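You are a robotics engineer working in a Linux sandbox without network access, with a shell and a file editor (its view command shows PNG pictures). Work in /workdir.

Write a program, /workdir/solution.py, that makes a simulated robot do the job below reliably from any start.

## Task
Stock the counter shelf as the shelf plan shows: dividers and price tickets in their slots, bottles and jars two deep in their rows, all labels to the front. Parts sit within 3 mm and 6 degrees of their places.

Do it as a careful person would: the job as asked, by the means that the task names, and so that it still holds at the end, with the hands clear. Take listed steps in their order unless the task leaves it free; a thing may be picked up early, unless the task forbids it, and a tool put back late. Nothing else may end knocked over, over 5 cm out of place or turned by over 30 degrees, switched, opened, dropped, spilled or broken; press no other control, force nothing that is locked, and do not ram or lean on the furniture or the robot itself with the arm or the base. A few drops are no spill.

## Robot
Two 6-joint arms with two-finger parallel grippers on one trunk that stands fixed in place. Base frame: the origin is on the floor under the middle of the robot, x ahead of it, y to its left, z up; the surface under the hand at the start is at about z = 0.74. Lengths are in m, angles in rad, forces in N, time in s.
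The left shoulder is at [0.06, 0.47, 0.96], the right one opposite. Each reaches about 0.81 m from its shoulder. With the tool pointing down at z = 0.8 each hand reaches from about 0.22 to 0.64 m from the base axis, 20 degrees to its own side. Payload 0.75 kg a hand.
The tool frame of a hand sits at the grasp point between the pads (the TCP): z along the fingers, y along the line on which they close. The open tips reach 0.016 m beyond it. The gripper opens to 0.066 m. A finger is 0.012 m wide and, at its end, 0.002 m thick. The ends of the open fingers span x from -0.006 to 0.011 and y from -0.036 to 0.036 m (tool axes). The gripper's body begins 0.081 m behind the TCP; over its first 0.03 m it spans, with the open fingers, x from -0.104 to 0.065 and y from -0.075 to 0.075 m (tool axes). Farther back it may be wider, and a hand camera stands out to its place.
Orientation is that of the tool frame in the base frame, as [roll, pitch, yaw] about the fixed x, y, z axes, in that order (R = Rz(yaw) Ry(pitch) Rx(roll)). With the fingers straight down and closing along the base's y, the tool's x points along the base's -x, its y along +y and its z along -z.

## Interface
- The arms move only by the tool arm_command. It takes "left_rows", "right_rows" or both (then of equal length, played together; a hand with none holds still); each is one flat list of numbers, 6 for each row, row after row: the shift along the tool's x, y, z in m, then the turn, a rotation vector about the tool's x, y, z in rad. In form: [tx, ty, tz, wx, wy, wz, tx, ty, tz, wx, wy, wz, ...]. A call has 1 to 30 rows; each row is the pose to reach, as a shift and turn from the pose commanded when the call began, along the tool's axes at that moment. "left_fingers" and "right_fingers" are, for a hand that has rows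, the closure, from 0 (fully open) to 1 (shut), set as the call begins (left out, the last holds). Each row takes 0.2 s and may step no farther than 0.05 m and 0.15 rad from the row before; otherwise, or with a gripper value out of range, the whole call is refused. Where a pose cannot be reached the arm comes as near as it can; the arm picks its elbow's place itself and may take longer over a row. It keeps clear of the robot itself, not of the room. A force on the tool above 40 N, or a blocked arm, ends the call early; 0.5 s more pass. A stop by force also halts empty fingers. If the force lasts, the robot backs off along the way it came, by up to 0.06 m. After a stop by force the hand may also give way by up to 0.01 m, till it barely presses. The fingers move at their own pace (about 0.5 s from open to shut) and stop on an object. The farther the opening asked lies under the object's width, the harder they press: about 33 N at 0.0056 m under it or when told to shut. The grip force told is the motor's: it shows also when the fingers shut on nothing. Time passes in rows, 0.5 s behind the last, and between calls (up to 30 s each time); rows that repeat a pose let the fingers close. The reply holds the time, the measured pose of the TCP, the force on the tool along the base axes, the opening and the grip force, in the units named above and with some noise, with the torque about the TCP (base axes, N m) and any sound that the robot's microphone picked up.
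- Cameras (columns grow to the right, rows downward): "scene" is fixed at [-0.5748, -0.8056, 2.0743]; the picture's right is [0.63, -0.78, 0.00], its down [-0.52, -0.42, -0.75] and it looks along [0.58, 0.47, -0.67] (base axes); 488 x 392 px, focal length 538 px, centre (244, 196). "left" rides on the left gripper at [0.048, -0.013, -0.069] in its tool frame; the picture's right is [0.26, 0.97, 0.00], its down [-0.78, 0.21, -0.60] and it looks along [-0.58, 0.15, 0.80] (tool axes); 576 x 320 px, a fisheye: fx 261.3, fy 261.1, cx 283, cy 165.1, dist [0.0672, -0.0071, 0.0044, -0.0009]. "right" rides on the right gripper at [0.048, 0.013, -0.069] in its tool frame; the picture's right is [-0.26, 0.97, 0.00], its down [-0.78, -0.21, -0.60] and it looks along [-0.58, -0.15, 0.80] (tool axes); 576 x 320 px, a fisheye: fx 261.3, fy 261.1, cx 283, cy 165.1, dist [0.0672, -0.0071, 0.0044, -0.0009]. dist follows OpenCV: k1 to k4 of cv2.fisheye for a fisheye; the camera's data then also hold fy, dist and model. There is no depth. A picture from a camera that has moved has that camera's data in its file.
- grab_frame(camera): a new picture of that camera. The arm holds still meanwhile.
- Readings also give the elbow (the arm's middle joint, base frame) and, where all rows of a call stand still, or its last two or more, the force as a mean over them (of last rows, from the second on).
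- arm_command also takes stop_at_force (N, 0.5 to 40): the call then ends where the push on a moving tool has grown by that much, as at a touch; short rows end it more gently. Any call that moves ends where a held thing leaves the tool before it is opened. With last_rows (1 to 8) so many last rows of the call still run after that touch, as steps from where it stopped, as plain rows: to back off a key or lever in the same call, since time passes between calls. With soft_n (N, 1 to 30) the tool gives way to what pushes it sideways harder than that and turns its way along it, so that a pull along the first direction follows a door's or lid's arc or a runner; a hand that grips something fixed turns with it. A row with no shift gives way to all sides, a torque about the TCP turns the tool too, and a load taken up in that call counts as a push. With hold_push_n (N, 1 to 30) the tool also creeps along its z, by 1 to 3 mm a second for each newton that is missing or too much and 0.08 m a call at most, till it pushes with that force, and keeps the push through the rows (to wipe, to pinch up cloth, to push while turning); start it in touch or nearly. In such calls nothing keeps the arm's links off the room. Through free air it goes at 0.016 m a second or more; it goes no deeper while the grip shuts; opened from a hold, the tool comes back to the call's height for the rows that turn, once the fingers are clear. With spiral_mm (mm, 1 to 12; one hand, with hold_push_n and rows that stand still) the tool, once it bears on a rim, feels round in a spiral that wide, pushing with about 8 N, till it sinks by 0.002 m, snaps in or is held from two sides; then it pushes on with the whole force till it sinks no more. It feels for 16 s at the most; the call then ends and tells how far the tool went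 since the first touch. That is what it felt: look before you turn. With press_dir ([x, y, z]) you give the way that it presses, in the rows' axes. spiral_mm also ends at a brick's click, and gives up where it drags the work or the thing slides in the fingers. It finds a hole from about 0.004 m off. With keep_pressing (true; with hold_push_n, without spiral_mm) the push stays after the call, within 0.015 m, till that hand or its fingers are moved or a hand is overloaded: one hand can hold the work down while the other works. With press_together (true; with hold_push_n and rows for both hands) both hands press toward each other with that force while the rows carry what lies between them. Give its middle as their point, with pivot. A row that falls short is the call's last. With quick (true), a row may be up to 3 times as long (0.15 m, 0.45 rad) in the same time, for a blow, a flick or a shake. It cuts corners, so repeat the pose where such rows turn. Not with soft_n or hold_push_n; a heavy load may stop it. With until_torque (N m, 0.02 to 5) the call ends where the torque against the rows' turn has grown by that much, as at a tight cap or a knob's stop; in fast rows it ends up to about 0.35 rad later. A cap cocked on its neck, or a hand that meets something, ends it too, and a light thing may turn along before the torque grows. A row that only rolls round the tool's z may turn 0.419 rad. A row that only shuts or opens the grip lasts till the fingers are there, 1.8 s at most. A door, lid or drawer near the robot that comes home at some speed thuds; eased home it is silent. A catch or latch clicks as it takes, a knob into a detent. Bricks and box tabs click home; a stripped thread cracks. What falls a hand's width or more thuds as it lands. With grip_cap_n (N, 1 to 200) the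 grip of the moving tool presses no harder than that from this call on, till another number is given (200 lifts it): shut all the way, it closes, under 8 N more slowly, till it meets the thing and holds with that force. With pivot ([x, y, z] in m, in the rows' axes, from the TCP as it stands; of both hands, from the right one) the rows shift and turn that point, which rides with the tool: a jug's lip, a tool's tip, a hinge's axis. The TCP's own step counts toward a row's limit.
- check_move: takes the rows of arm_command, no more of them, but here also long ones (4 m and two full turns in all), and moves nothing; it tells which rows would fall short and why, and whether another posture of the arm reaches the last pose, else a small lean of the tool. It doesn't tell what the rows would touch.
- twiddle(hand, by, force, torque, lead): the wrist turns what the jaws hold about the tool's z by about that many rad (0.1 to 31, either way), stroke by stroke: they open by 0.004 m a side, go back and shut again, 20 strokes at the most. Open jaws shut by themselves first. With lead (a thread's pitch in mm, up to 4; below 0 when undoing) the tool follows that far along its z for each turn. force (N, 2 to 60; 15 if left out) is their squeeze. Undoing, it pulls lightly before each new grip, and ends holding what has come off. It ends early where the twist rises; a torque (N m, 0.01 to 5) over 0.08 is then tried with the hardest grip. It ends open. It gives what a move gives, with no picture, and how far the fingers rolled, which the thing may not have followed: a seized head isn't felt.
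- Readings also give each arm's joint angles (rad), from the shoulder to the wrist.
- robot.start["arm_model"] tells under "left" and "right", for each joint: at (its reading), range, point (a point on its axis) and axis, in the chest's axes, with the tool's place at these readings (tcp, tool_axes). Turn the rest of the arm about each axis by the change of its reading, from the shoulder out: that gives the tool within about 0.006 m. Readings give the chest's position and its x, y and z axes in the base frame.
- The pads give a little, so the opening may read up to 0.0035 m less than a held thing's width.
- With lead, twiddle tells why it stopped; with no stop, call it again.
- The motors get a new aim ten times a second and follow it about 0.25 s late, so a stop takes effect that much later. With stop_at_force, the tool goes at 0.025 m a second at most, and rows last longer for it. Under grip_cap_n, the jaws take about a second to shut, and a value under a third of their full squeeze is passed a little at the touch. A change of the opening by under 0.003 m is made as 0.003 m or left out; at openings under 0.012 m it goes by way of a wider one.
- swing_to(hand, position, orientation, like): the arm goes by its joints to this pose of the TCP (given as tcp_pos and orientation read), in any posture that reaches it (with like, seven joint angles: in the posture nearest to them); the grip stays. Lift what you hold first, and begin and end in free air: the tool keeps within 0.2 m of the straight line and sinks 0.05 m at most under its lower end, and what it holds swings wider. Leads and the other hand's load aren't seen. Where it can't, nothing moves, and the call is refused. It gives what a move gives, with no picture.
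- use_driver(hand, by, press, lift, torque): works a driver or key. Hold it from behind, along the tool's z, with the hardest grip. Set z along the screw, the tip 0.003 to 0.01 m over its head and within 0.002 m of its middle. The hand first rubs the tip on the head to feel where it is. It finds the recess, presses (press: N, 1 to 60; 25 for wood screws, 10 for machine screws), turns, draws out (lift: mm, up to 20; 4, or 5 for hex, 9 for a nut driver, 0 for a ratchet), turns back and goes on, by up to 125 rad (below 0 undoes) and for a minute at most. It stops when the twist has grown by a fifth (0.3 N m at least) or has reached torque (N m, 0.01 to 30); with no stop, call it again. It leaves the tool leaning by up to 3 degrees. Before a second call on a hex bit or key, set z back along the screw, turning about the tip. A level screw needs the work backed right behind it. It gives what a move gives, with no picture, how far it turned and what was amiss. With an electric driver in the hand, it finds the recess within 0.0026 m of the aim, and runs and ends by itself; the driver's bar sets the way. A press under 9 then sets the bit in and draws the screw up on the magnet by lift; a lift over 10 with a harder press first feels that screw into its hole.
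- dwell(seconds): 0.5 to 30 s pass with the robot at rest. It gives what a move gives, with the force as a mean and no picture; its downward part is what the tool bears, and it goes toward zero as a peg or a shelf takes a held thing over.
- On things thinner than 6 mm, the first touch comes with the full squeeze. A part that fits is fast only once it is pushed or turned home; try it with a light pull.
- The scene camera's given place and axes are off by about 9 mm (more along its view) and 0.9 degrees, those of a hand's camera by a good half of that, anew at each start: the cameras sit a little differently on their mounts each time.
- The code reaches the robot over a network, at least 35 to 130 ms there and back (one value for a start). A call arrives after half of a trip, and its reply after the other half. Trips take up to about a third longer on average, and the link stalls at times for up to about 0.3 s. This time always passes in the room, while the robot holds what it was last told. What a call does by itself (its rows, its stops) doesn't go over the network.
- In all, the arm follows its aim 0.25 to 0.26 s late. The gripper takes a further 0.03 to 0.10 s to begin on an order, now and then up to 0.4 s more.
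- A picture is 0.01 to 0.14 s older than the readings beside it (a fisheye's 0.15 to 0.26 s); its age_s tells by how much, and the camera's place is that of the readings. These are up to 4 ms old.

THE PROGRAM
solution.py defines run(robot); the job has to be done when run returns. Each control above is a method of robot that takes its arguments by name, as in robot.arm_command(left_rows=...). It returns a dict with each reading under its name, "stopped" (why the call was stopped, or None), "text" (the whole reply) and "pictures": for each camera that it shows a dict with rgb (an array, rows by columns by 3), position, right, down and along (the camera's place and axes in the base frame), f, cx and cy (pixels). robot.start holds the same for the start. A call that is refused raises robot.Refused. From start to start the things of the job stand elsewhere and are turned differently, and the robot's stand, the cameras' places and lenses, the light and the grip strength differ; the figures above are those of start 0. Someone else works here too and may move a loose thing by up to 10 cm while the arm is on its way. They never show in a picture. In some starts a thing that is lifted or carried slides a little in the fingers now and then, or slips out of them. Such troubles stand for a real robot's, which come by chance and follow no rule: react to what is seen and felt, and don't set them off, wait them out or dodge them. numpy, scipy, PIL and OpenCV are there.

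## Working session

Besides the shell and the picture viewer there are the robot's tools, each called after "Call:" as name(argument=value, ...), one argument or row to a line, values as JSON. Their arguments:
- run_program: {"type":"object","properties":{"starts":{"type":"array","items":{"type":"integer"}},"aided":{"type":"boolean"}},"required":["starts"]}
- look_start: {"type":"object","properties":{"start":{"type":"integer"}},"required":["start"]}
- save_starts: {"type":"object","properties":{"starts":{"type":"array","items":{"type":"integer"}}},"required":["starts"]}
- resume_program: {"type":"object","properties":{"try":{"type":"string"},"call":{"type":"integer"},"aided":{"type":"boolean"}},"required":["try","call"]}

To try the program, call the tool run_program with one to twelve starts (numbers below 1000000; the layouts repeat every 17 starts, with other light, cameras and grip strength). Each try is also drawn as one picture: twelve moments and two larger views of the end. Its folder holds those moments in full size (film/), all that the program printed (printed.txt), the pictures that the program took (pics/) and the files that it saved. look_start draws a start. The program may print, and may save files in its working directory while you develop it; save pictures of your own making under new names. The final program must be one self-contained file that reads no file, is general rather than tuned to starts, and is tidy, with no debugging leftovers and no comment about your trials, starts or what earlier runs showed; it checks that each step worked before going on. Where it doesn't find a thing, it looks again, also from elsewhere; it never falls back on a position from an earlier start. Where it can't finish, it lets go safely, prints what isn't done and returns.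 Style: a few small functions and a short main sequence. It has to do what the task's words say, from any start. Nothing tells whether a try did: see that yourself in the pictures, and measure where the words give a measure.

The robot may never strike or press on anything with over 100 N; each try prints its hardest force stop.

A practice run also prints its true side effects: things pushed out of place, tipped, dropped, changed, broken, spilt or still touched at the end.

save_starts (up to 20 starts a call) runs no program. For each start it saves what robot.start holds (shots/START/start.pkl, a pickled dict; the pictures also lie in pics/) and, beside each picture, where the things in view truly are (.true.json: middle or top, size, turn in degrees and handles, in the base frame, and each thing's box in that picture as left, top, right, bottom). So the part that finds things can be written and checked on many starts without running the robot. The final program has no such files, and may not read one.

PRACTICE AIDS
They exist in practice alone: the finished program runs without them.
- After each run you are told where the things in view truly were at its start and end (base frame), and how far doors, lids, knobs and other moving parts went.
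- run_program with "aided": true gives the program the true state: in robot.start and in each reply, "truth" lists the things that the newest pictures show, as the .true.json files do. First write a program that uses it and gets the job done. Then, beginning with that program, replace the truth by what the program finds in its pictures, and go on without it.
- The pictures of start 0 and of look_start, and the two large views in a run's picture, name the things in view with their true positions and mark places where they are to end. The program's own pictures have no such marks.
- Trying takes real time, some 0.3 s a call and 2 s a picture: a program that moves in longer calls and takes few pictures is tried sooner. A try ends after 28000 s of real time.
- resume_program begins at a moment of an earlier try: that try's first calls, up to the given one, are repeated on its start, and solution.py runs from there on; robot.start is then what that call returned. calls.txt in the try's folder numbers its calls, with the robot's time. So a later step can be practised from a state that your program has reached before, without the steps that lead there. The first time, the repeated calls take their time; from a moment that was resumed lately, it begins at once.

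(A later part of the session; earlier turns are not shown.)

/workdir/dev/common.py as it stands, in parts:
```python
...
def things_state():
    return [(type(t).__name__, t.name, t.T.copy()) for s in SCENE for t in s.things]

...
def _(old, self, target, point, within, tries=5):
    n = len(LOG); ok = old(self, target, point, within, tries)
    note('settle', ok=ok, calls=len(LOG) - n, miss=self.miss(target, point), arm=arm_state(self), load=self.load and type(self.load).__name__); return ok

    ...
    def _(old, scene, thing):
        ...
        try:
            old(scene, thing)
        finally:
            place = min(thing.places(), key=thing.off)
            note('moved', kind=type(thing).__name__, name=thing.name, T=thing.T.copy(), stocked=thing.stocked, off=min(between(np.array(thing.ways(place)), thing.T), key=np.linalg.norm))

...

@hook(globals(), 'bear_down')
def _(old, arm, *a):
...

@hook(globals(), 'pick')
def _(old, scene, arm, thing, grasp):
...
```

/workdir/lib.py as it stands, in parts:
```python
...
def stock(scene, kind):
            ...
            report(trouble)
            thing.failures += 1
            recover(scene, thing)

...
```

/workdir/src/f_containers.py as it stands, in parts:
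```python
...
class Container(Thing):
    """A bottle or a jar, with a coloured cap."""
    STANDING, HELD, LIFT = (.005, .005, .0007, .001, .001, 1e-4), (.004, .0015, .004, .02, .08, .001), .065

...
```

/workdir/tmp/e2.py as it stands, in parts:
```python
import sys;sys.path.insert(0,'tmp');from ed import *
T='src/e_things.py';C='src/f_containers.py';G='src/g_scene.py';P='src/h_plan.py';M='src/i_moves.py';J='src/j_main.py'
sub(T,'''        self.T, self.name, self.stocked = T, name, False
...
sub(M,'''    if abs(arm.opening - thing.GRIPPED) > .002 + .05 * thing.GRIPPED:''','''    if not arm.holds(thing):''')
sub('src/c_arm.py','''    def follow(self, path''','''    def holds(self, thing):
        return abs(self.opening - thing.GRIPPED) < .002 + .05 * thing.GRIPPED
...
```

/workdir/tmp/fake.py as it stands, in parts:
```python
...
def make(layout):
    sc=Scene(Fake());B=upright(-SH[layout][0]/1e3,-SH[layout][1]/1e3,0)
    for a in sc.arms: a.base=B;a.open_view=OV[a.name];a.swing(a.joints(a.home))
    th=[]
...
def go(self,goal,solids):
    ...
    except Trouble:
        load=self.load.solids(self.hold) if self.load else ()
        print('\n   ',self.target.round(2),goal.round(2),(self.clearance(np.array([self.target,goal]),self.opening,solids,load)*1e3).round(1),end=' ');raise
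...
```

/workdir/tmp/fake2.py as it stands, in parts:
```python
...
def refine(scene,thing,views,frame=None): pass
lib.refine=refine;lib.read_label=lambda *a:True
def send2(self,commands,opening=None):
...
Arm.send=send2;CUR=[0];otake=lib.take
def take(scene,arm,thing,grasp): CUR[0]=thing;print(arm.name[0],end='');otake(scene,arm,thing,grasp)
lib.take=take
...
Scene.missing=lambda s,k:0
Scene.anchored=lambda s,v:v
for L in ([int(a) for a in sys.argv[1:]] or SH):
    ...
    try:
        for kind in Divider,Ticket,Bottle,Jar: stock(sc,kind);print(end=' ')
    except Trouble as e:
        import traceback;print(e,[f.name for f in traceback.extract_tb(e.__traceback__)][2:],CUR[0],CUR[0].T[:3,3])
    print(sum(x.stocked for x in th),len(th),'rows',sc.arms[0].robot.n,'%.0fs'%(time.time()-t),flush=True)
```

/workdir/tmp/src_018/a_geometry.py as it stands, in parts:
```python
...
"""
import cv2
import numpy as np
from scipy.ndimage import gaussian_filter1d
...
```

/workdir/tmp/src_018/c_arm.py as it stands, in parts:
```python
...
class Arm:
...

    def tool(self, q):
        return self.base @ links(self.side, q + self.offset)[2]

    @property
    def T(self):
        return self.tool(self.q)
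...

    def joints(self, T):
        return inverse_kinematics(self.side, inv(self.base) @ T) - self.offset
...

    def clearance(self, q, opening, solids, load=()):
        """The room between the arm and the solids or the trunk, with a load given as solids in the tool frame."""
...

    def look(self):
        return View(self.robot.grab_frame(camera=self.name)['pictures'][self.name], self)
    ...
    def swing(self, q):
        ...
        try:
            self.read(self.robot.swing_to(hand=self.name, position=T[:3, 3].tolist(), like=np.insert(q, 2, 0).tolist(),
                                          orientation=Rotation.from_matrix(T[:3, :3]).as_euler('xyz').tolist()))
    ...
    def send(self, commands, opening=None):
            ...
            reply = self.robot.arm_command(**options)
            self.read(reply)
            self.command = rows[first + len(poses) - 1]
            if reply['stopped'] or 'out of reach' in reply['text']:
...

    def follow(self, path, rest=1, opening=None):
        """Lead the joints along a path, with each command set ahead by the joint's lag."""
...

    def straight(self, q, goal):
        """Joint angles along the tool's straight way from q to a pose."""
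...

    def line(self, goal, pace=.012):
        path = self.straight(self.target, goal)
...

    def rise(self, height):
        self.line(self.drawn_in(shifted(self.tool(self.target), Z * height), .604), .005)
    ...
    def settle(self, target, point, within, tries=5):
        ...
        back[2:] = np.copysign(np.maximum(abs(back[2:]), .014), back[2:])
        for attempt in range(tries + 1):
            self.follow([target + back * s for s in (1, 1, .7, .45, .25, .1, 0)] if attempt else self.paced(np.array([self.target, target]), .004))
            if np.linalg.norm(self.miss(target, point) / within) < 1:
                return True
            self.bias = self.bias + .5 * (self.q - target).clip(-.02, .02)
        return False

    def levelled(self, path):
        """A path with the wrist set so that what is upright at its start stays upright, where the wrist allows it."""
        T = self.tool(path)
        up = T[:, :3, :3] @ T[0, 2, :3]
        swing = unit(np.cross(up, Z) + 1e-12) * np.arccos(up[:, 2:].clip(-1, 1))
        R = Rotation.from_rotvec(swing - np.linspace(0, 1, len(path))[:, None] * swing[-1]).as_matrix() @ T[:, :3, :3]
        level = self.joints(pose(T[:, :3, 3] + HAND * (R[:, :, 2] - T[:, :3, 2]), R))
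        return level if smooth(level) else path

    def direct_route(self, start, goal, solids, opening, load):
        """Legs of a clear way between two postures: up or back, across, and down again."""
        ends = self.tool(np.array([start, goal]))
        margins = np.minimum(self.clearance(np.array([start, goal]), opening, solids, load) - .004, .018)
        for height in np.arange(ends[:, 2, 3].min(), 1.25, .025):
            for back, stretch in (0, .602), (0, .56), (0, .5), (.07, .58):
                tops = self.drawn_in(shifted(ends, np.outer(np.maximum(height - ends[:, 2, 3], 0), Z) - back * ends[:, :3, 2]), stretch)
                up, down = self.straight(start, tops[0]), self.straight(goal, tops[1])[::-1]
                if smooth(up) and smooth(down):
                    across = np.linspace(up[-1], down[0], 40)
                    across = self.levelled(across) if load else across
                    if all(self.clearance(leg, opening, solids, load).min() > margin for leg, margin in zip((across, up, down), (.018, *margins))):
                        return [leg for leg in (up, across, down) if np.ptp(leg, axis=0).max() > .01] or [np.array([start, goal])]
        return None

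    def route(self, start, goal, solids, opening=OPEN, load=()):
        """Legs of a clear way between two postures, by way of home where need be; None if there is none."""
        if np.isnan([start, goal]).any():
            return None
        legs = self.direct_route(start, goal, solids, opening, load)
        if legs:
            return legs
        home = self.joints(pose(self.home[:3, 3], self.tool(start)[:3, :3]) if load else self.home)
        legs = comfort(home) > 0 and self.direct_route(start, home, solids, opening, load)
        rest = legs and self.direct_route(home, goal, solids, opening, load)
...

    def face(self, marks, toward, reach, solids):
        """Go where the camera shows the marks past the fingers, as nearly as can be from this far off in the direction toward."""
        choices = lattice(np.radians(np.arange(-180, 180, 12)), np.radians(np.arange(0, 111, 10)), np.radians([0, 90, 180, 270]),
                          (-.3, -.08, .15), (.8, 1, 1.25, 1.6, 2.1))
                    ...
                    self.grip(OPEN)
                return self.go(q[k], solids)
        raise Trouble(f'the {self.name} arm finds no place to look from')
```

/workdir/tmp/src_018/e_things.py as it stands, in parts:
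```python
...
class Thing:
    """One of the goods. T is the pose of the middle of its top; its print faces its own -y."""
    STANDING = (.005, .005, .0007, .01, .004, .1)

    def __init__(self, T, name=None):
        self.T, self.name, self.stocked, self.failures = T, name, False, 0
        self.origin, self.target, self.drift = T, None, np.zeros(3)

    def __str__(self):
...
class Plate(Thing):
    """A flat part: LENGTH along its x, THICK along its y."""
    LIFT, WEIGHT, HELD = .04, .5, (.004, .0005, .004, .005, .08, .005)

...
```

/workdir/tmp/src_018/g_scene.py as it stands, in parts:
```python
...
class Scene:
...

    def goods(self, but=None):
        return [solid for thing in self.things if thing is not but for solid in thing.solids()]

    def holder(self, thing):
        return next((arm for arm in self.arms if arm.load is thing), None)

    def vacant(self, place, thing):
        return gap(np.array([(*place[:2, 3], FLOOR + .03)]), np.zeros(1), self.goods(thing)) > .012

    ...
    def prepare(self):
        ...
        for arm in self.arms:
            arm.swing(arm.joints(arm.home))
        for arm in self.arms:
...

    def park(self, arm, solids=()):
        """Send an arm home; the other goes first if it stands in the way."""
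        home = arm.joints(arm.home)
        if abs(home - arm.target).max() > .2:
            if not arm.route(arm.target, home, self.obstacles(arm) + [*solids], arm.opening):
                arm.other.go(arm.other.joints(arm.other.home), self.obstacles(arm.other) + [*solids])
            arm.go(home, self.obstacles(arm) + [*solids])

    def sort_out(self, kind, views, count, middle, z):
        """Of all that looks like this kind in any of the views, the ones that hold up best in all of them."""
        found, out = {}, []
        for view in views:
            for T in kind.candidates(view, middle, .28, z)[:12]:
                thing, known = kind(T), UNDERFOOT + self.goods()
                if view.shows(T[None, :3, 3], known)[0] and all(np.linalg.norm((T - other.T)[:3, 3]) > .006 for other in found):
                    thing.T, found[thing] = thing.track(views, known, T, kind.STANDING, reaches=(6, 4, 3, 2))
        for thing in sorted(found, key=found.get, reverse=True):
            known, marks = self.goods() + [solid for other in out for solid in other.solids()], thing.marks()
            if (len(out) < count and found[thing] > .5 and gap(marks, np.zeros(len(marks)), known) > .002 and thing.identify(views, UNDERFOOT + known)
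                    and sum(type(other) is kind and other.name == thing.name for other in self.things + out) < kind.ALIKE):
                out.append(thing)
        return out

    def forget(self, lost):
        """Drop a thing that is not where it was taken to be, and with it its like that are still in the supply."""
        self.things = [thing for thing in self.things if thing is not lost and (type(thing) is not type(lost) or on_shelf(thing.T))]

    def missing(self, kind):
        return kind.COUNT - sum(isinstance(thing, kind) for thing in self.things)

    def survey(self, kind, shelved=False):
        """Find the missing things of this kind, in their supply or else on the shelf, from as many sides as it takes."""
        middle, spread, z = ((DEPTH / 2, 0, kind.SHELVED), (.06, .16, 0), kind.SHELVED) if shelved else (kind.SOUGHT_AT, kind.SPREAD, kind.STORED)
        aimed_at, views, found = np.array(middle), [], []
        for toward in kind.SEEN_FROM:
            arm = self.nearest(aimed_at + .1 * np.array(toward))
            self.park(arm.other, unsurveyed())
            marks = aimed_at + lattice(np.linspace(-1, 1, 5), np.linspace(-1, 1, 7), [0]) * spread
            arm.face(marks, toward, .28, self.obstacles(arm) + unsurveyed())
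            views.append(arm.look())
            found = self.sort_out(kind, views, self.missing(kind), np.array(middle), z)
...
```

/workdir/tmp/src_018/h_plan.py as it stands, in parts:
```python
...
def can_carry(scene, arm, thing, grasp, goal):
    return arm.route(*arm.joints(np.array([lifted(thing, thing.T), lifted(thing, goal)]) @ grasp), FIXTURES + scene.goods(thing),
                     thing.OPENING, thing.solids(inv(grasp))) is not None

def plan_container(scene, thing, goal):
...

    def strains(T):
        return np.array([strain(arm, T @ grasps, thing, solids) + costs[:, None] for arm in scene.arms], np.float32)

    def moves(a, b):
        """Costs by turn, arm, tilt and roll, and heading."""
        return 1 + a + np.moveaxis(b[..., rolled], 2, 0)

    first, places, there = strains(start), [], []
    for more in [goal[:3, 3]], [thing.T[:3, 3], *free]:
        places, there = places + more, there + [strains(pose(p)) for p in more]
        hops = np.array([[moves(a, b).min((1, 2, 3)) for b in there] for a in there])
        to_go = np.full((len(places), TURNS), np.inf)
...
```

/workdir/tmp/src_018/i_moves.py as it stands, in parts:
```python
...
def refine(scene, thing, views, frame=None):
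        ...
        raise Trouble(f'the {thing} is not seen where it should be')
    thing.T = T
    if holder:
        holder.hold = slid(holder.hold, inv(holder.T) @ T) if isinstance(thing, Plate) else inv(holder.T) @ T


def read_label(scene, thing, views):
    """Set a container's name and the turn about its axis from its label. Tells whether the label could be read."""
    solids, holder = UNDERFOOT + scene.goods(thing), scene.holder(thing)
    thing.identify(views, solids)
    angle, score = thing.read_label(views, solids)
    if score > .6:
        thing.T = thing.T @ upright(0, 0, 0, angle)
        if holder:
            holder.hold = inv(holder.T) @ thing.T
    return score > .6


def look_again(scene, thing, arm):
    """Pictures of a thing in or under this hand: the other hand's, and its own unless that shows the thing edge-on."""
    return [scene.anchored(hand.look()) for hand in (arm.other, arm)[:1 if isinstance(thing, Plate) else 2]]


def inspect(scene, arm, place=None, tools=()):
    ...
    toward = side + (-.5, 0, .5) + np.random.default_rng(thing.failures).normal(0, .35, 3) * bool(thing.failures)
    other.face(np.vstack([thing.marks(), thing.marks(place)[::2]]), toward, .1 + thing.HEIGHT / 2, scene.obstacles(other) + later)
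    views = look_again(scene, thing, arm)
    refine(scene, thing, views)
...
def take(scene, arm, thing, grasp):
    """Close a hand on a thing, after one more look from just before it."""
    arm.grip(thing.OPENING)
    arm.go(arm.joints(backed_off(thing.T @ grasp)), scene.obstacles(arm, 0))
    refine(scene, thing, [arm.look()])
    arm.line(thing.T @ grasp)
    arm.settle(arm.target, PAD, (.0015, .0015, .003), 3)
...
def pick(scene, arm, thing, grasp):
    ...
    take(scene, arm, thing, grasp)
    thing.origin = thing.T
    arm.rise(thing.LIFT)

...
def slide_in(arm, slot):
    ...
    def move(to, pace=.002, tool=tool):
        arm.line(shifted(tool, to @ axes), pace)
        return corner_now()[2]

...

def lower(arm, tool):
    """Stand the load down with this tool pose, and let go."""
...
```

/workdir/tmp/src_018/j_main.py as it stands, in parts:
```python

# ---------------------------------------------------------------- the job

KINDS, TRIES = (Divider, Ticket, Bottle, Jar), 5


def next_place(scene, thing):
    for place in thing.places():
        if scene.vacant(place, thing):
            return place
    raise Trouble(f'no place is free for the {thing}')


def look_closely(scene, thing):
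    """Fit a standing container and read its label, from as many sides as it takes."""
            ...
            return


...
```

```bash
cd /workdir && export OMP_NUM_THREADS=1 OPENBLAS_NUM_THREADS=1 && cat tmp/ed.py && python3 - <<'E'
import sys;sys.path.insert(0,'tmp');from ed import *
f='src/c_arm.py'
sub(f,'''    def tool(self, q):
''','''    def hear(self, reply):
        """Take the readings of both arms, since one that rests still creeps."""
        self.other.read(reply)
        self.read(reply)

    def tool(self, q):
''')
sub(f,'''            self.read(self.robot.swing_to(''','''            self.hear(self.robot.swing_to(''')
sub(f,'''            self.read(reply)
            self.command = rows''','''            self.hear(reply)
            self.command = rows''')
cut(f,'    def clearance(','    def look(self)','''    def clearance(self, q, opening, solids, load=None):
        """The room between the arm and the solids or the trunk. The load's pose is given in the tool frame."""
        solids = [*solids, *((self.base @ T, half, radius) for T, half, radius in TRUNK)]
        room = gap(*self.balls(q, opening), solids)
        for points in map(skin, load.solids() if load else ()):
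            room = np.minimum(room, gap(apply(self.tool(q), points), np.zeros(len(points)), solids))
        return room

''')
cut(f,'    def follow(','    def straight(','''    def follow(self, path, pressing=False):
        """Lead the joints along a path, with each command set ahead by the joint's lag. A pressing arm keeps its shoulder's weight on."""
        commands, before = [], self.target
        for q in path:
            moving = abs(q - before) > .001
            self.heading = np.where(moving, np.sign(q - before), self.heading)
            self.heading[1] = 1 if pressing else self.heading[1]
            before = np.where(moving, q, before)
            commands.append(q - self.lag(q, self.heading))
        self.target = path[-1]
        self.send(commands + commands[-1:])

''')
cut(f,'    def line(','    def rise(','''    def line(self, goal, pace=.012, pressing=False):
        path = self.straight(self.target, goal)
        if np.isnan(path).any():
            raise Trouble(f'the {self.name} arm does not reach that far')
        self.follow(self.paced(path, pace), pressing)

    def ease(self, q, pace):
        """Go to a posture nearby, with all joints moving evenly."""
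        self.follow(self.paced(np.array([self.target, q]), pace))

''')
cut(f,'        for attempt in range(tries + 1):','    def face(','''        for attempt in range(tries + 1):
            self.follow([target + back * s for s in (1, 1, .7, .45, .25, .1, 0)]) if attempt else self.ease(target, .004)
            miss = self.miss(target, point)
            if np.linalg.norm(miss / within) < 1:
                return
            if attempt and np.linalg.norm(miss) > .012:
                raise Trouble(f'the {self.name} hand is held up by something')
            self.bias = self.bias + .5 * (self.q - target).clip(-.02, .02)

    def levelled(self, path):
        """A path with the wrist set so that what is upright at its start stays upright."""
        T = self.tool(path)
        up = T[:, :3, :3] @ T[0, 2, :3]
        swing = unit(np.cross(up, Z) + 1e-12) * np.arccos(up[:, 2:].clip(-1, 1))
        R = Rotation.from_rotvec(swing - np.linspace(0, 1, len(path))[:, None] * swing[-1]).as_matrix() @ T[:, :3, :3]
        return self.joints(pose(T[:, :3, 3] + HAND * (R[:, :, 2] - T[:, :3, 2]), R))

    def across(self, start, goal, load):
        """The joints' even way between two postures, with a load kept level if the wrist allows it or the load asks for it."""
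        path = np.linspace(start, goal, 40)
        level = self.levelled(path) if load else path
        return level if smooth(level) or not load.MAY_TILT else path

    def direct_route(self, start, goal, solids, opening, load):
        """Legs of a clear way between two postures: up, back or aside, then across, and down again."""
        ends = self.tool(np.array([start, goal]))
        margins = np.minimum(self.clearance(np.array([start, goal]), opening, solids, load) - .004, .018)
        for aside, height in lattice((0, .08 * self.side), np.arange(ends[:, 2, 3].min(), 1.25, .025)):
            for back, stretch in (0, .602), (0, .56), (0, .5), (.07, .58):
                away = np.outer(np.maximum(height - ends[:, 2, 3], 0), Z) - back * ends[:, :3, 2] + aside * Y
                tops = self.drawn_in(shifted(ends, away), stretch)
                up, down = self.straight(start, tops[0]), self.straight(goal, tops[1])[::-1]
                if smooth(up) and smooth(down):
                    legs = up, self.across(up[-1], down[0], load), down
                    if smooth(legs[1]) and all(self.clearance(legs[k], opening, solids, load).min() > margin
                                               for k, margin in ((1, .018), (0, margins[0]), (2, margins[1]))):
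                        return [leg for leg in legs if np.ptp(leg, axis=0).max() > .01] or [np.array([start, goal])]
        return None

    def route(self, start, goal, solids, opening=OPEN, load=None):
        """Legs of a clear way between two postures, by way of home where need be; None if there is none."""
        if np.isnan([start, goal]).any():
            return None
        legs = self.direct_route(start, goal, solids, opening, load)
        if legs:
            return legs
        home = self.joints(pose(self.home[:3, 3], self.tool(start)[:3, :3]) if load else self.home)
        legs = comfort(home) > 0 and self.direct_route(start, home, solids, opening, load)
        rest = legs and self.direct_route(home, goal, solids, opening, load)
        return legs + rest if rest else None

    def way_to(self, goal, solids):
        return self.route(self.target, goal, solids, self.opening, self.load and type(self.load)(self.hold))

    def go(self, goal, solids):
        """Go to a posture by a clear way, more slowly with a load."""
        legs = self.way_to(goal, solids)
        if legs is None:
            raise Trouble(f'the {self.name} arm finds no clear way')
        self.bias = np.zeros(6)
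        self.follow(np.vstack([np.vstack([self.paced(leg, .024 if self.load else .036), leg[-1]]) for leg in legs]))

''')

f='src/e_things.py'
sub(f,'''    STANDING = (.005, .005, .0007, .01, .004, .1)
''','''    STANDING, HELD = (.005, .005, .0007, .01, .004, .1), (.004, .0005, .004, .005, .08, .005)
''')
sub(f,'''        self.T, self.name, self.stocked, self.failures = T, name, False, 0
        self.origin, self.target, self.drift = T, None, np.zeros(3)
''','''        self.T, self.name, self.target = T, name, None
        self.stocked, self.label_read, self.failures, self.moves = False, False, 0, 0
''')
sub(f,"    LIFT, WEIGHT, HELD = .04, .5, (.004, .0005, .004, .005, .08, .005)","    LIFT, WEIGHT, MAY_TILT, PLAY = .04, .5, True, 0")
f='src/f_containers.py'
sub(f,"    STANDING, HELD, LIFT = (.005, .005, .0007, .001, .001, 1e-4), (.004, .0015, .004, .02, .08, .001), .065",
"    STANDING, LIFT, MAY_TILT, PLAY = (.005, .005, .0007, .001, .001, 1e-4), .065, False, .003")

f='src/h_plan.py'
sub(f,"thing.OPENING, thing.solids(inv(grasp))) is not None","thing.OPENING, type(thing)(inv(grasp))) is not None")
cut(f,"    def strains(T):","    first, places, there",'''    def strains(T):
        """By arm, tilt and roll, and heading: the cost, and the angles of the two joints that roll."""
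        return np.stack([np.dstack([strain(arm, T @ grasps, thing, solids) + costs[:, None], arm.joints(T @ grasps)[..., 3::2]])
                         for arm in scene.arms]).transpose(3, 0, 1, 2).astype(np.float32)

    def moves(a, b):
        """Costs by turn, arm, tilt and roll, and heading. No joint can roll the long way round with the load upright."""
        b = np.moveaxis(b[..., rolled], 3, 1)
        return np.where((abs(a[1] - b[1]) > np.pi) | (abs(a[2] - b[2]) > np.pi), np.inf, 1 + a[0] + b[0])

''')
E
grep -n "follow(" src/*.py dev/common.py | grep -v "def follow"
```

```text
def sub(f,a,b,n=1):
    f='/workdir/'+f;s=open(f).read(); assert a in s,(f,a); open(f,'w').write(s.replace(a,b,n))
def cut(f,start,end,new):
    "replace from start up to (not including) end; end None = end of file"
    f='/workdir/'+f;s=open(f).read();i=s.index(start);j=len(s) if end is None else s.index(end,i+1);open(f,'w').write(s[:i]+new+s[j:])
src/c_arm.py:184:        self.follow(self.paced(path, pace), pressing)
src/c_arm.py:188:        self.follow(self.paced(np.array([self.target, q]), pace))
src/c_arm.py:204:            self.follow([target + back * s for s in (1, 1, .7, .45, .25, .1, 0)]) if attempt else self.ease(target, .004)
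src/c_arm.py:263:        self.follow(np.vstack([np.vstack([self.paced(leg, .024 if self.load else .036), leg[-1]]) for leg in legs]))
src/i_moves.py:107:        arm.follow([arm.raised(tool, -depth)])
src/i_moves.py:133:            arm.follow(arm.paced(np.array([arm.target, arm.target + ((aside - corner_now()[1]) / lever, .001, 0, 0, 0, 0)]), .0008))
```

```bash
cd /workdir && export OMP_NUM_THREADS=1 OPENBLAS_NUM_THREADS=1 && python3 - <<'E'
import sys;sys.path.insert(0,'tmp');from ed import *
sub('src/a_geometry.py','import cv2\n','from contextlib import suppress\n\nimport cv2\n')
f='src/c_arm.py'
sub(f,'''        level = self.levelled(path) if load else path
        return level if smooth(level) or not load.MAY_TILT else path
''','''        level = self.levelled(path) if load else path
        return path if load and load.MAY_TILT and not smooth(level) else level
''')
sub(f,'''            self.follow([target + back * s for s in (1, 1, .7, .45, .25, .1, 0)]) if attempt else self.ease(target, .004)
''','''            if attempt:
                self.follow([target + back * s for s in (1, 1, .7, .45, .25, .1, 0)])
            else:
                self.ease(target, .004)
''')
cut(f,'    @property\n    def home(self)','    def joints(','''    def home(self, R=None):
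        """The posture with the hand before its shoulder, pointing down or with these axes."""
        T = self.base @ pose((.24, .47 * self.side, 1.06), aim(0, 0))
        return self.joints(T if R is None else pose(T[:3, 3], R))

''')
sub(f,"home = self.joints(pose(self.home[:3, 3], self.tool(start)[:3, :3]) if load else self.home)","home = self.home(self.tool(start)[:3, :3] if load else None)")
sub(f,'''as nearly as can be from this far off in the direction toward."""''','''as nearly as can be from this far off in the direction toward.
        Tells whether there is such a place."""''')
sub(f,'''                return self.go(q[k], solids)
        raise Trouble(f'the {self.name} arm finds no place to look from')''','''                self.go(q[k], solids)
                return True
        return False''')

f='src/e_things.py'
sub(f,'''        self.stocked, self.label_read, self.failures, self.moves = False, False, 0, 0
''','''        self.stocked = self.lost = self.label_read = False
        self.failures = self.moves = 0
''')

f='src/g_scene.py'
cut(f,'    def goods(','    def holder(','''    def goods(self, but=None):
        """The room that the goods fill; what is lost counts where it was last."""
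        return [solid for thing in self.things if thing is not but for solid in thing.solids()]

    def known(self, kind=Thing):
        return [thing for thing in self.things if isinstance(thing, kind) and not thing.lost]

''')
sub(f,"arm.swing(arm.joints(arm.home))","arm.swing(arm.home())")
cut(f,'    def park(',None,'''    def park(self, arm, solids=()):
        """Send an arm home, unless it is there; the other goes first if it stands in the way."""
        if abs(arm.home() - arm.target).max() > .2:
            if not arm.way_to(arm.home(), self.obstacles(arm) + [*solids]):
                home = arm.other.home(arm.other.T[:3, :3] if arm.other.load else None)
                arm.other.go(home, self.obstacles(arm.other) + [*solids])
            arm.go(arm.home(), self.obstacles(arm) + [*solids])

    def sort_out(self, kind, views, count, middle, z):
        """Of all that looks like this kind in any of the views, the ones that hold up best in all of them."""
        found, out, known = {}, [], [solid for thing in self.known() for solid in thing.solids()]
        for view in views:
            for T in kind.candidates(view, middle, .28, z)[:12]:
                thing = kind(T)
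                if view.shows(T[None, :3, 3], UNDERFOOT + known)[0] and all(np.linalg.norm((T - other.T)[:3, 3]) > .006 for other in found):
                    thing.T, found[thing] = thing.track(views, UNDERFOOT + known, T, kind.STANDING, reaches=(6, 4, 3, 2))
        for thing in sorted(found, key=found.get, reverse=True):
            marks = thing.marks()
            if (len(out) < count and found[thing] > .5 and gap(marks, np.zeros(len(marks)), known) > .002 and thing.identify(views, UNDERFOOT + known)
                    and sum(other.name == thing.name for other in self.known(kind) + out) < kind.ALIKE):
                out.append(thing)
                known += thing.solids()
        return out

    def lose(self, lost):
        """Give up on where a thing was taken to be; if that was in the supply, on its like there as well."""
        for thing in self.known(type(lost)):
            if thing is lost or not on_shelf(thing.T) and not on_shelf(lost.T):
                thing.lost, thing.stocked = True, False

    def missing(self, kind):
        return kind.COUNT - len(self.known(kind))

    def admit(self, thing):
        """Take in a thing that has been found, in place of the nearest of its kind that is lost."""
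        lost = [other for other in self.things if other.lost and type(other) is type(thing)]
        if lost:
            self.things.remove(min(lost, key=lambda other: np.linalg.norm((other.T - thing.T)[:2, 3])))
        self.things.append(thing)

    def survey(self, kind, shelved=False):
        """Find the missing things of this kind, in their supply or else on the shelf, from as many sides as it takes."""
        middle, spread, z = ((DEPTH / 2, 0, kind.SHELVED), (.06, .16, 0), kind.SHELVED) if shelved else (kind.SOUGHT_AT, kind.SPREAD, kind.STORED)
        aimed_at, views, found = np.array(middle), [], []
        for toward in kind.SEEN_FROM:
            arm = self.nearest(aimed_at + .1 * np.array(toward))
            self.park(arm.other, unsurveyed())
            marks = aimed_at + lattice(np.linspace(-1, 1, 5), np.linspace(-1, 1, 7), [0]) * spread
            if arm.face(marks, toward, .28, self.obstacles(arm) + unsurveyed()):
                views.append(arm.look())
                found = self.sort_out(kind, views, self.missing(kind), np.array(middle), z)
            if len(found) == self.missing(kind) and len(views) > 2:
                break
            if found:
                aimed_at = (aimed_at + 2 * np.mean([thing.T[:3, 3] for thing in found], 0)) / 3
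        for thing in found:
            self.admit(thing)

    def search(self, kind):
        """Look for the missing things of this kind, first where they were lost."""
        shelved = any(thing.lost and on_shelf(thing.T) for thing in self.things if isinstance(thing, kind))
        for where in shelved, not shelved:
            if self.missing(kind):
                self.survey(kind, where)
''')

f='src/i_moves.py'
cut(f,"    thing.T = T\n    if holder:","def look_again",'''    if holder:
        hold = slid(holder.hold, inv(holder.T) @ T)
        if np.linalg.norm(thing.marks(hold) - thing.marks(holder.hold), axis=1).max() > thing.PLAY:
            holder.hold = hold
    thing.T = holder.T @ holder.hold if holder else T


def read_label(scene, thing, views):
    """Set a container's name and the turn about its axis from its label; in a hand, only if that turn is well off."""
    solids, holder = UNDERFOOT + scene.goods(thing), scene.holder(thing)
    if holder or not thing.label_read:
        thing.identify(views, solids)
    angle, score = thing.read_label(views, solids)
    thing.label_read |= score > .6
    if score > .6 and (abs(angle) > .17 or not holder):
        thing.T = thing.T @ upright(0, 0, 0, angle)
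        if holder:
            holder.hold = inv(holder.T) @ thing.T


''')
sub(f,'''    other.face(np.vstack([thing.marks(), thing.marks(place)[::2]]), toward, .1 + thing.HEIGHT / 2, scene.obstacles(other) + later)
''','''    if not other.face(np.vstack([thing.marks(), thing.marks(place)[::2]]), toward, .1 + thing.HEIGHT / 2, scene.obstacles(other) + later):
        raise Trouble(f'the {other.name} arm finds no place to look from')
''')
sub(f,'''    """Close a hand on a thing, after one more look from just before it."""''','''    """Close a hand on a thing, after one more look from just before it if it stands free."""''')
sub(f,'''    refine(scene, thing, [arm.look()])
    arm.line(thing.T @ grasp)''','''    if not scene.holder(thing):
        refine(scene, thing, [arm.look()])
    arm.line(thing.T @ grasp)''')
sub(f,'''    thing.origin = thing.T
''','')
sub(f,'''        arm.line(shifted(tool, to @ axes), pace)
''','''        arm.line(shifted(tool, to @ axes), pace, pressing=True)
''')
sub(f,"arm.follow(arm.paced(np.array([arm.target, arm.target + ((aside - corner_now()[1]) / lever, .001, 0, 0, 0, 0)]), .0008))","arm.ease(arm.target + ((aside - corner_now()[1]) / lever, .001, 0, 0, 0, 0), .0008)")
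cut(f,'def lower(',None,'''def touch_down(arm, tool, foot):
    """Lower a point of the tool frame onto the floor where this tool pose puts it, and rest it there."""
    arm.line(shifted(tool, Z * .014), .008)
    arm.settle(arm.raised(tool, .005), foot, (.001, .001, .003))
    for depth in .005, .008, .011:
        arm.ease(arm.raised(tool, -depth), .0015)
        if apply(arm.T, foot)[2] < FLOOR + .003:
            break


def lower(arm, tool):
    """Stand the load down with this tool pose, again if its foot comes down amiss, and let go."""
    thing, foot = arm.load, apply(arm.hold, (0, 0, -arm.load.HEIGHT))
    place = apply(tool, foot)
    arm.line(lifted(thing, tool))
    for _ in range(3):
        touch_down(arm, tool, foot)
        miss = (apply(arm.T, foot) - place) * (1, 1, 0)
        if np.linalg.norm(miss) < .0012:
            break
        tool = shifted(tool, -.5 * miss.clip(-.002, .002))
    standing = upright(*apply(arm.T, foot)[:2], thing.SHELVED, yaw_of(thing.T))
    release(arm)
    thing.T = standing


def set_down(scene, arm, place):
    """Stand a container on a place, with its label turned as nearly as the arm can as the place asks."""
    thing = arm.load
    carry(scene, arm, lifted(thing, place))
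    standing = place @ inv(arm.hold)
    read_label(scene, thing, inspect(scene, arm, place, (standing, backed_off(standing))))
    wrong = yaw_of(inv(place) @ thing.T) + np.radians(np.arange(-14, 15))
    tools = shifted(place, .001 * Z) @ pose((0, 0, 0), turn(2, wrong)) @ inv(arm.hold)
    lower(arm, tools[np.argmin(abs(wrap(wrong)) + 9 * strain(arm, tools, thing, FIXTURES + scene.goods(thing)).clip(1, 2))])
    views = look_again(scene, thing, arm)
    refine(scene, thing, views)
    read_label(scene, thing, views)


def put_away(scene, arm):
    """Give up on a load: bring it over its place if that can be done, lower it till it bears, and let go."""
    thing = arm.load
    with suppress(Trouble):
        carry(scene, arm, lifted(thing, thing.target))
    while arm.T[2, 3] < arm.tool(arm.target)[2, 3] + .01:
        arm.line(shifted(arm.tool(arm.target), -.006 * Z), .003)
    release(arm)
''')

open('src/j_main.py','w').write('''

# ---------------------------------------------------------------- the job

KINDS, STEPS_PER_THING, PATIENCE = (Divider, Ticket, Bottle, Jar), 7, 5


def next_place(scene, thing):
    for place in thing.places():
        if scene.vacant(place, thing):
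            return place
    raise Trouble(f'no place is free for the {thing}')


def look_closely(scene, thing):
    """Fit a standing container and read its label, from as many sides as it takes."""
    arm = scene.nearest(thing.T[:3, 3])
    scene.park(arm.other)
    for toward in (-1, 0, .6), (-.7, -.7, .6), (-.7, .7, .6):
        if not thing.label_read and arm.face(thing.marks(), toward, .1 + thing.HEIGHT / 2, scene.obstacles(arm)):
            views = [arm.look()]
            refine(scene, thing, views)
            read_label(scene, thing, views)


def move_plate(scene, thing):
    """Bring a divider or a ticket into its slot. Tells whether it sits there."""
    thing.target = next_place(scene, thing)
    if scene.holder(thing) or thing.off(thing.target) > 1:
        arm, grasp, passes = plan_plate(scene, thing, thing.target)
        if not arm.load:
            pick(scene, arm, thing, grasp)
        for left in reversed(range(passes)):
            hand_over(scene, scene.holder(thing), thing.target, left)
        insert(scene, scene.holder(thing), thing.target)
    return thing.off(thing.target) <= 1


def stands_right(scene, thing):
    """Whether a container stands well within what is allowed; less to spare is asked for with each move."""
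    return thing.label_read and thing.off(next_place(scene, thing)) < min(.62 + .06 * thing.moves, .95)


def move_container(scene, thing):
    """Take a bottle or a jar one move toward its place. Tells whether it stands there."""
    if not scene.holder(thing):
        if not thing.label_read:
            look_closely(scene, thing)
        if stands_right(scene, thing):
            return True
        arm, grasp, thing.target = plan_container(scene, thing, next_place(scene, thing))
        pick(scene, arm, thing, grasp)
    set_down(scene, scene.holder(thing), thing.target)
    thing.moves += 1
    return stands_right(scene, thing)


def get_clear(scene, arm):
    """Bring a hand that may be in touch with something into free air. A hand that has lost its load opens."""
    if arm.load and not arm.holds(arm.load):
        arm.load = None
    if arm.load:
        arm.rise(max(arm.load.SHELVED + arm.load.LIFT - arm.load.T[2, 3], .015 * arm.stopped))
    elif arm.stopped or arm.clearance(arm.q, arm.opening, scene.goods()) < .008:
        arm.grip(min(arm.opening + .016, OPEN))
        arm.line(arm.drawn_in(backed_off(arm.tool(arm.target)), .604), .008)
    if arm.stopped:
        arm.swing(arm.q)


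def recover(scene, thing, give_up):
    """After a step that did not work: keep the thing in the hand, or else count it as lost, so that it is looked for again."""
    for arm in sorted(scene.arms, key=lambda arm: arm.load is not None):
        with suppress(Trouble):
            get_clear(scene, arm)
            if arm.load and give_up:
                put_away(scene, arm)
    if thing and not scene.holder(thing):
        scene.lose(thing)


def next_thing(scene, kind, failures):
    """What is in a hand, else what is on the shelf but not yet right, else the front one in the supply; another after failures."""
    waiting = sorted((thing for thing in scene.known(kind) if not thing.stocked), key=lambda thing: thing.T[0, 3] - on_shelf(thing.T))
    choice = [thing for thing in waiting if scene.holder(thing)] or waiting
    return choice[failures // 3 % len(choice)] if choice else None


def stock(scene, kind):
    """Bring the things of one kind to their places, trying again in other ways whatever does not work."""
    failures, search = 0, True
    for steps_left in reversed(range(kind.COUNT * STEPS_PER_THING)):
        thing = None
        try:
            if search and not any(arm.load for arm in scene.arms):
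                scene.search(kind)
            thing, search = next_thing(scene, kind, failures), False
            if thing is None or failures > 2 * PATIENCE:
                return
            thing.failures = failures
            thing.stocked = move_plate(scene, thing) if isinstance(thing, Plate) else move_container(scene, thing)
            failures *= not thing.stocked
        except Trouble as trouble:
            report(trouble)
            failures, search = failures + 1, True
            recover(scene, thing, failures > PATIENCE or not steps_left)


def review(scene):
    """Look over the shelf once more from both sides; what is no longer as it was put has to be stocked again."""
    views = []
    for arm in scene.arms:
        scene.park(arm.other)
        marks = lattice((0, DEPTH / 2, DEPTH), np.linspace(-.06, .19, 6) * arm.side, (.82, .9))
        if arm.face(marks, (-.7, 0, 1), .26, scene.obstacles(arm)):
            views.append(scene.anchored(arm.look()))
    for thing in scene.known():
        put = thing.T
        if thing.stocked and sum(len(thing.visible_edges(view, put, UNDERFOOT + scene.goods(thing))) for view in views) > 30:
            try:
                refine(scene, thing, views)
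                thing.stocked = thing.label_read = thing.off(put) < 1.4
            except Trouble:
                scene.lose(thing)


def report(trouble):
    print(trouble)


def run(robot):
    scene = Scene(robot)
    try:
        scene.prepare()
        for kind in KINDS:
            scene.survey(kind)
        for kind in KINDS:
            stock(scene, kind)
        review(scene)
        for kind in KINDS:
            stock(scene, kind)
        for arm in scene.arms:
            scene.park(arm)
    except Trouble as trouble:
        report(trouble)
        recover(scene, None, True)
    for kind in KINDS:
        left = kind.COUNT - sum(thing.stocked for thing in scene.known(kind))
        if left:
            print(f'Not done: {left} of the {kind.COUNT} {kind.__name__.lower()}s.')
''')

f='dev/common.py'
sub(f,'''    n = len(LOG); ok = old(self, target, point, within, tries)
    note('settle', ok=ok, calls=len(LOG) - n, miss=self.miss(target, point), arm=arm_state(self), load=self.load and type(self.load).__name__); return ok''',
'''    n = len(LOG); old(self, target, point, within, tries)
    note('settle', ok=np.linalg.norm(self.miss(target, point) / within) < 1, calls=len(LOG) - n, miss=self.miss(target, point), arm=arm_state(self), load=self.load and type(self.load).__name__)''')
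sub(f,'''        try:
            old(scene, thing)
        finally:''','''        ok = False
        try:
            ok = old(scene, thing); return ok
        finally:''')
sub(f,"stocked=thing.stocked, off=","stocked=bool(ok), off=")
cut(f,"@hook(globals(), 'bear_down')","@hook(globals(), 'pick')","")
sub(f,"    return [(type(t).__name__, t.name, t.T.copy()) for s in SCENE for t in s.things]","    return [(type(t).__name__, t.name, t.T.copy()) for s in SCENE for t in s.things]")
sub('tmp/fake.py','a.swing(a.joints(a.home))','a.swing(a.home())')
sub('tmp/fake.py',"load=self.load.solids(self.hold) if self.load else ()","load=self.load and type(self.load)(self.hold)")
sub('tmp/fake2.py',"lib.read_label=lambda *a:True","lib.read_label=lambda sc,t,v:setattr(t,'label_read',True)")
sub('tmp/fake2.py',"for kind in Divider,Ticket,Bottle,Jar: stock(sc,kind);print(end=' ')","for kind in Divider,Ticket,Bottle,Jar: stock(sc,kind);print(end=' ')\n        review(sc);[sc.park(a) for a in sc.arms]")
sub('tmp/fake2.py',"Scene.anchored=lambda s,v:v","Scene.anchored=lambda s,v:v;Thing.visible_edges=lambda *a:[]\nofollow=Arm.follow;TILT=[0]\ndef follow(s,path,*a):\n    if isinstance(s.load,Container): TILT[0]=max(TILT[0],np.degrees(np.arccos((s.tool(np.array(path))@s.hold)[:,2,2].clip(-1,1))).max())\n    ofollow(s,path,*a)\nArm.follow=follow")
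sub('tmp/fake2.py',"'%.0fs'%(time.time()-t),flush=True)","'%.0fs'%(time.time()-t),'tilt %.0f'%TILT[0],flush=True);TILT[0]=0")
sub('tmp/fake2.py',"print(arm.name[0],end='')","print(arm.name[0]+('%d'%round(np.degrees(np.arccos(-(thing.T@grasp)[2,2]))/10)+'uo'[int((thing.T@grasp)[2,0]>0)] if isinstance(thing,Container) else ''),end='')")
E
python3 build.py && cd tmp && (python3 fake2.py 0 1 2 3 4 5 6 7 8 > f1.txt 2>&1 & python3 fake2.py 9 10 11 12 13 14 15 16 > f2.txt 2>&1; wait; cat f1.txt f2.txt | cut -c1-250)
```

```text
L 0: lllrlr rlrr l4ul4ul4ul4u r4ur4ur4ur3ur4ur3u 18 18 rows 3528 55s tilt 1
L 1: llllr llrr l4ul4ul4ul4u r4ur4ur4or4ur4ur4u 18 18 rows 3368 56s tilt 1
L 2: llrlrlr rrrr l6ul6ul5ul7o r4ur2ur3ur4or4ur4u 18 18 rows 3935 54s tilt 1
L 3: llllr lrll l4ul4ul4ul4u r5or4ur4ur4ur4ur4o 18 18 rows 3370 50s tilt 1
L 4: llrlrlr rrrr r8ul5ol6ul5u r4ur4ur4ur4ur4ur4u 18 18 rows 3820 49s tilt 1
L 5: llll llrl l4ul4ul4ul4u r4or5ur4ur4ur4ur4u 18 18 rows 3305 49s tilt 1
L 6: lllrlr rlrr l4ul4ul4ul4u r4ur4ur4or4ur4ur4u 18 18 rows 3697 57s tilt 1
L 7: llrlrlr rrlr l6ul4ul6ul6o r5or4ur4ur3ur4ur3u 18 18 rows 3654 54s tilt 1
L 8: lllrlr rlrr l5ol4ul4ul4u r4ur4ur4ur3ur4ur4u 18 18 rows 3420 53s tilt 1
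L 9: llll lrll l4ul4ul4ul4u r5or4ur4ur3ur4or5u 18 18 rows 3298 49s tilt 1
L 10: llrllrlr lrlrll l6ul5ul8ul7u r7ur5ur4ur4ur4ur5u 18 18 rows 4328 58s tilt 0
L 11: lllrlr llrlr l5ul4ul5ol6u r7ur5ur4ur4ur4ur5u 18 18 rows 3754 50s tilt 0
L 12: lllrlr rlrr l5ul4ul4ol5u r5ur4ur4ur4ur4ur4u 18 18 rows 3562 51s tilt 1
L 13: lllrlr rlrr l5ol4ul4ul4u r4ur4ur4or3ur4ur4u 18 18 rows 3493 50s tilt 1
L 14: lllrlr rrlr l4ul4ul4ol4u r4ur3ur3ur4ur4ur4u 18 18 rows 3765 54s tilt 1
L 15: llllr lrll l4ul4ul4ul4u r5ur4ur4ur4ur4ur4u 18 18 rows 3353 53s tilt 1
L 16: lllrlr rrlr l5ul4ul4u r4ur3ur3ur4ur5o 16 16 rows 3402 49s tilt 1
```

```bash
cd /workdir && export OMP_NUM_THREADS=1 OPENBLAS_NUM_THREADS=1 && python3 - <<'E'
import sys;sys.path.insert(0,'tmp');from ed import *
f='src/j_main.py'
sub(f,"    failures, search = 0, True\n","    failures = 0\n")
sub(f,"            if search and not any(","            if not any(")
sub(f,"            thing, search = next_thing(scene, kind, failures), False\n","            thing = next_thing(scene, kind, failures)\n")
sub(f,"            failures, search = failures + 1, True\n","            failures += 1\n")
E
python3 build.py && cat > tmp/w1.py <<'E'
import sys;sys.path.insert(0,'/workdir');sys.path.insert(0,'/workdir/tmp')
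from off import *
from v3 import setup,views
r=Run('018_start37');L=looks(r)
for n in r.tagged('sort'):
    if len(n['views'])<3: continue
    sc=Scene(r);sc.things=mk(n['things']);k=KINDS[n['kind']]
    out=sc.sort_out(k,[r.view(L[c]) for c in n['views']],n['count'],np.array(k.SOUGHT_AT),k.STORED)
    for t in out: sc.admit(t)
    print(n['call'],n['kind'],len(out),len(n['found']),sc.missing(k),end=' | ')
print()
for n in r.tagged('refine'):
    if n['holder'] and n['call']<400:
        sc,t=setup(r,n,L);arm=r.fresh(r.arm(n['holder']),n['call']);sc.arms=arm,arm.other;arm.load=t;t.T=arm.T@arm.hold;V=views(r,sc,n['views'],L);T=t.T
        refine(sc,t,V)
        if isinstance(t,Container): read_label(sc,t,V)
        print(n['call'],n['why'],n['kind'],tw(between(T,t.T)))
E
python3 tmp/w1.py | cut -c1-300 && python3 build.py dev/rec.py dev/common.py dev/full.py && python3 -c "import solution" && python3 -m pyflakes lib.py 2>&1 | head
```

```text
52 Divider 3 3 1 | 54 Divider 4 4 0 | 60 Ticket 4 4 0 | 66 Bottle 4 4 0 | 73 Jar 6 6 0 | 446 Bottle 3 3 1 | 448 Bottle 3 3 1 | 450 Bottle 3 3 1 | 456 Bottle 0 1 1 | 908 Jar 2 2 1 | 910 Jar 2 2 1 | 912 Jar 2 2 1 | 921 Jar 0 1 1 | 
88 inspect Divider 0.9 0.0 0.1/-0.0 0.1 -0.0
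98 insert Divider 1.7 0.0 -2.2/-0.0 2.0 -0.0
113 inspect Divider 2.2 0.0 0.3/-0.0 0.1 0.0
123 insert Divider -1.9 -0.0 -1.3/0.0 -0.4 -0.0
139 inspect Divider -2.4 0.0 0.2/-0.0 0.2 -0.0
149 insert Divider -1.4 -0.0 -0.5/0.0 0.2 -0.0
167 inspect Divider 1.9 -0.0 0.8/0.0 -1.7 0.0
170 take Divider -0.7 -0.0 -0.5/0.0 -0.1 -0.0
181 inspect Divider -1.2 0.0 -6.9/0.0 0.4 -0.0
191 insert Divider 0.4 0.0 0.8/-0.0 -1.1 0.0
208 inspect Ticket -0.0 0.0 1.0/-0.0 0.2 0.0
220 insert Ticket 8.6 0.0 1.4/0.0 -0.5 0.0
239 inspect Ticket 0.0 -0.0 0.7/-0.0 0.1 0.0
253 insert Ticket -0.4 -0.0 2.7/-0.0 -0.5 -0.0
268 inspect Ticket -0.2 0.0 -0.2/0.0 -0.6 -0.0
283 insert Ticket 0.4 0.0 2.2/0.0 -0.2 0.0
288 inspect Ticket -0.6 -0.0 -7.7/-0.0 0.3 -0.0
303 insert Ticket 0.1 -0.0 2.1/0.0 -0.3 -0.0
317 inspect Ticket 0.2 0.0 0.8/0.0 -0.1 -0.0
331 insert Ticket 4.7 0.0 -0.8/-0.0 0.5 -0.0
350 inspect Bottle -1.1 2.9 -2.5/-0.2 -0.1 0.0
381 inspect Bottle 0.0 0.0 0.0/0.0 0.0 -0.0
python3.13: No module named pyflakes
```

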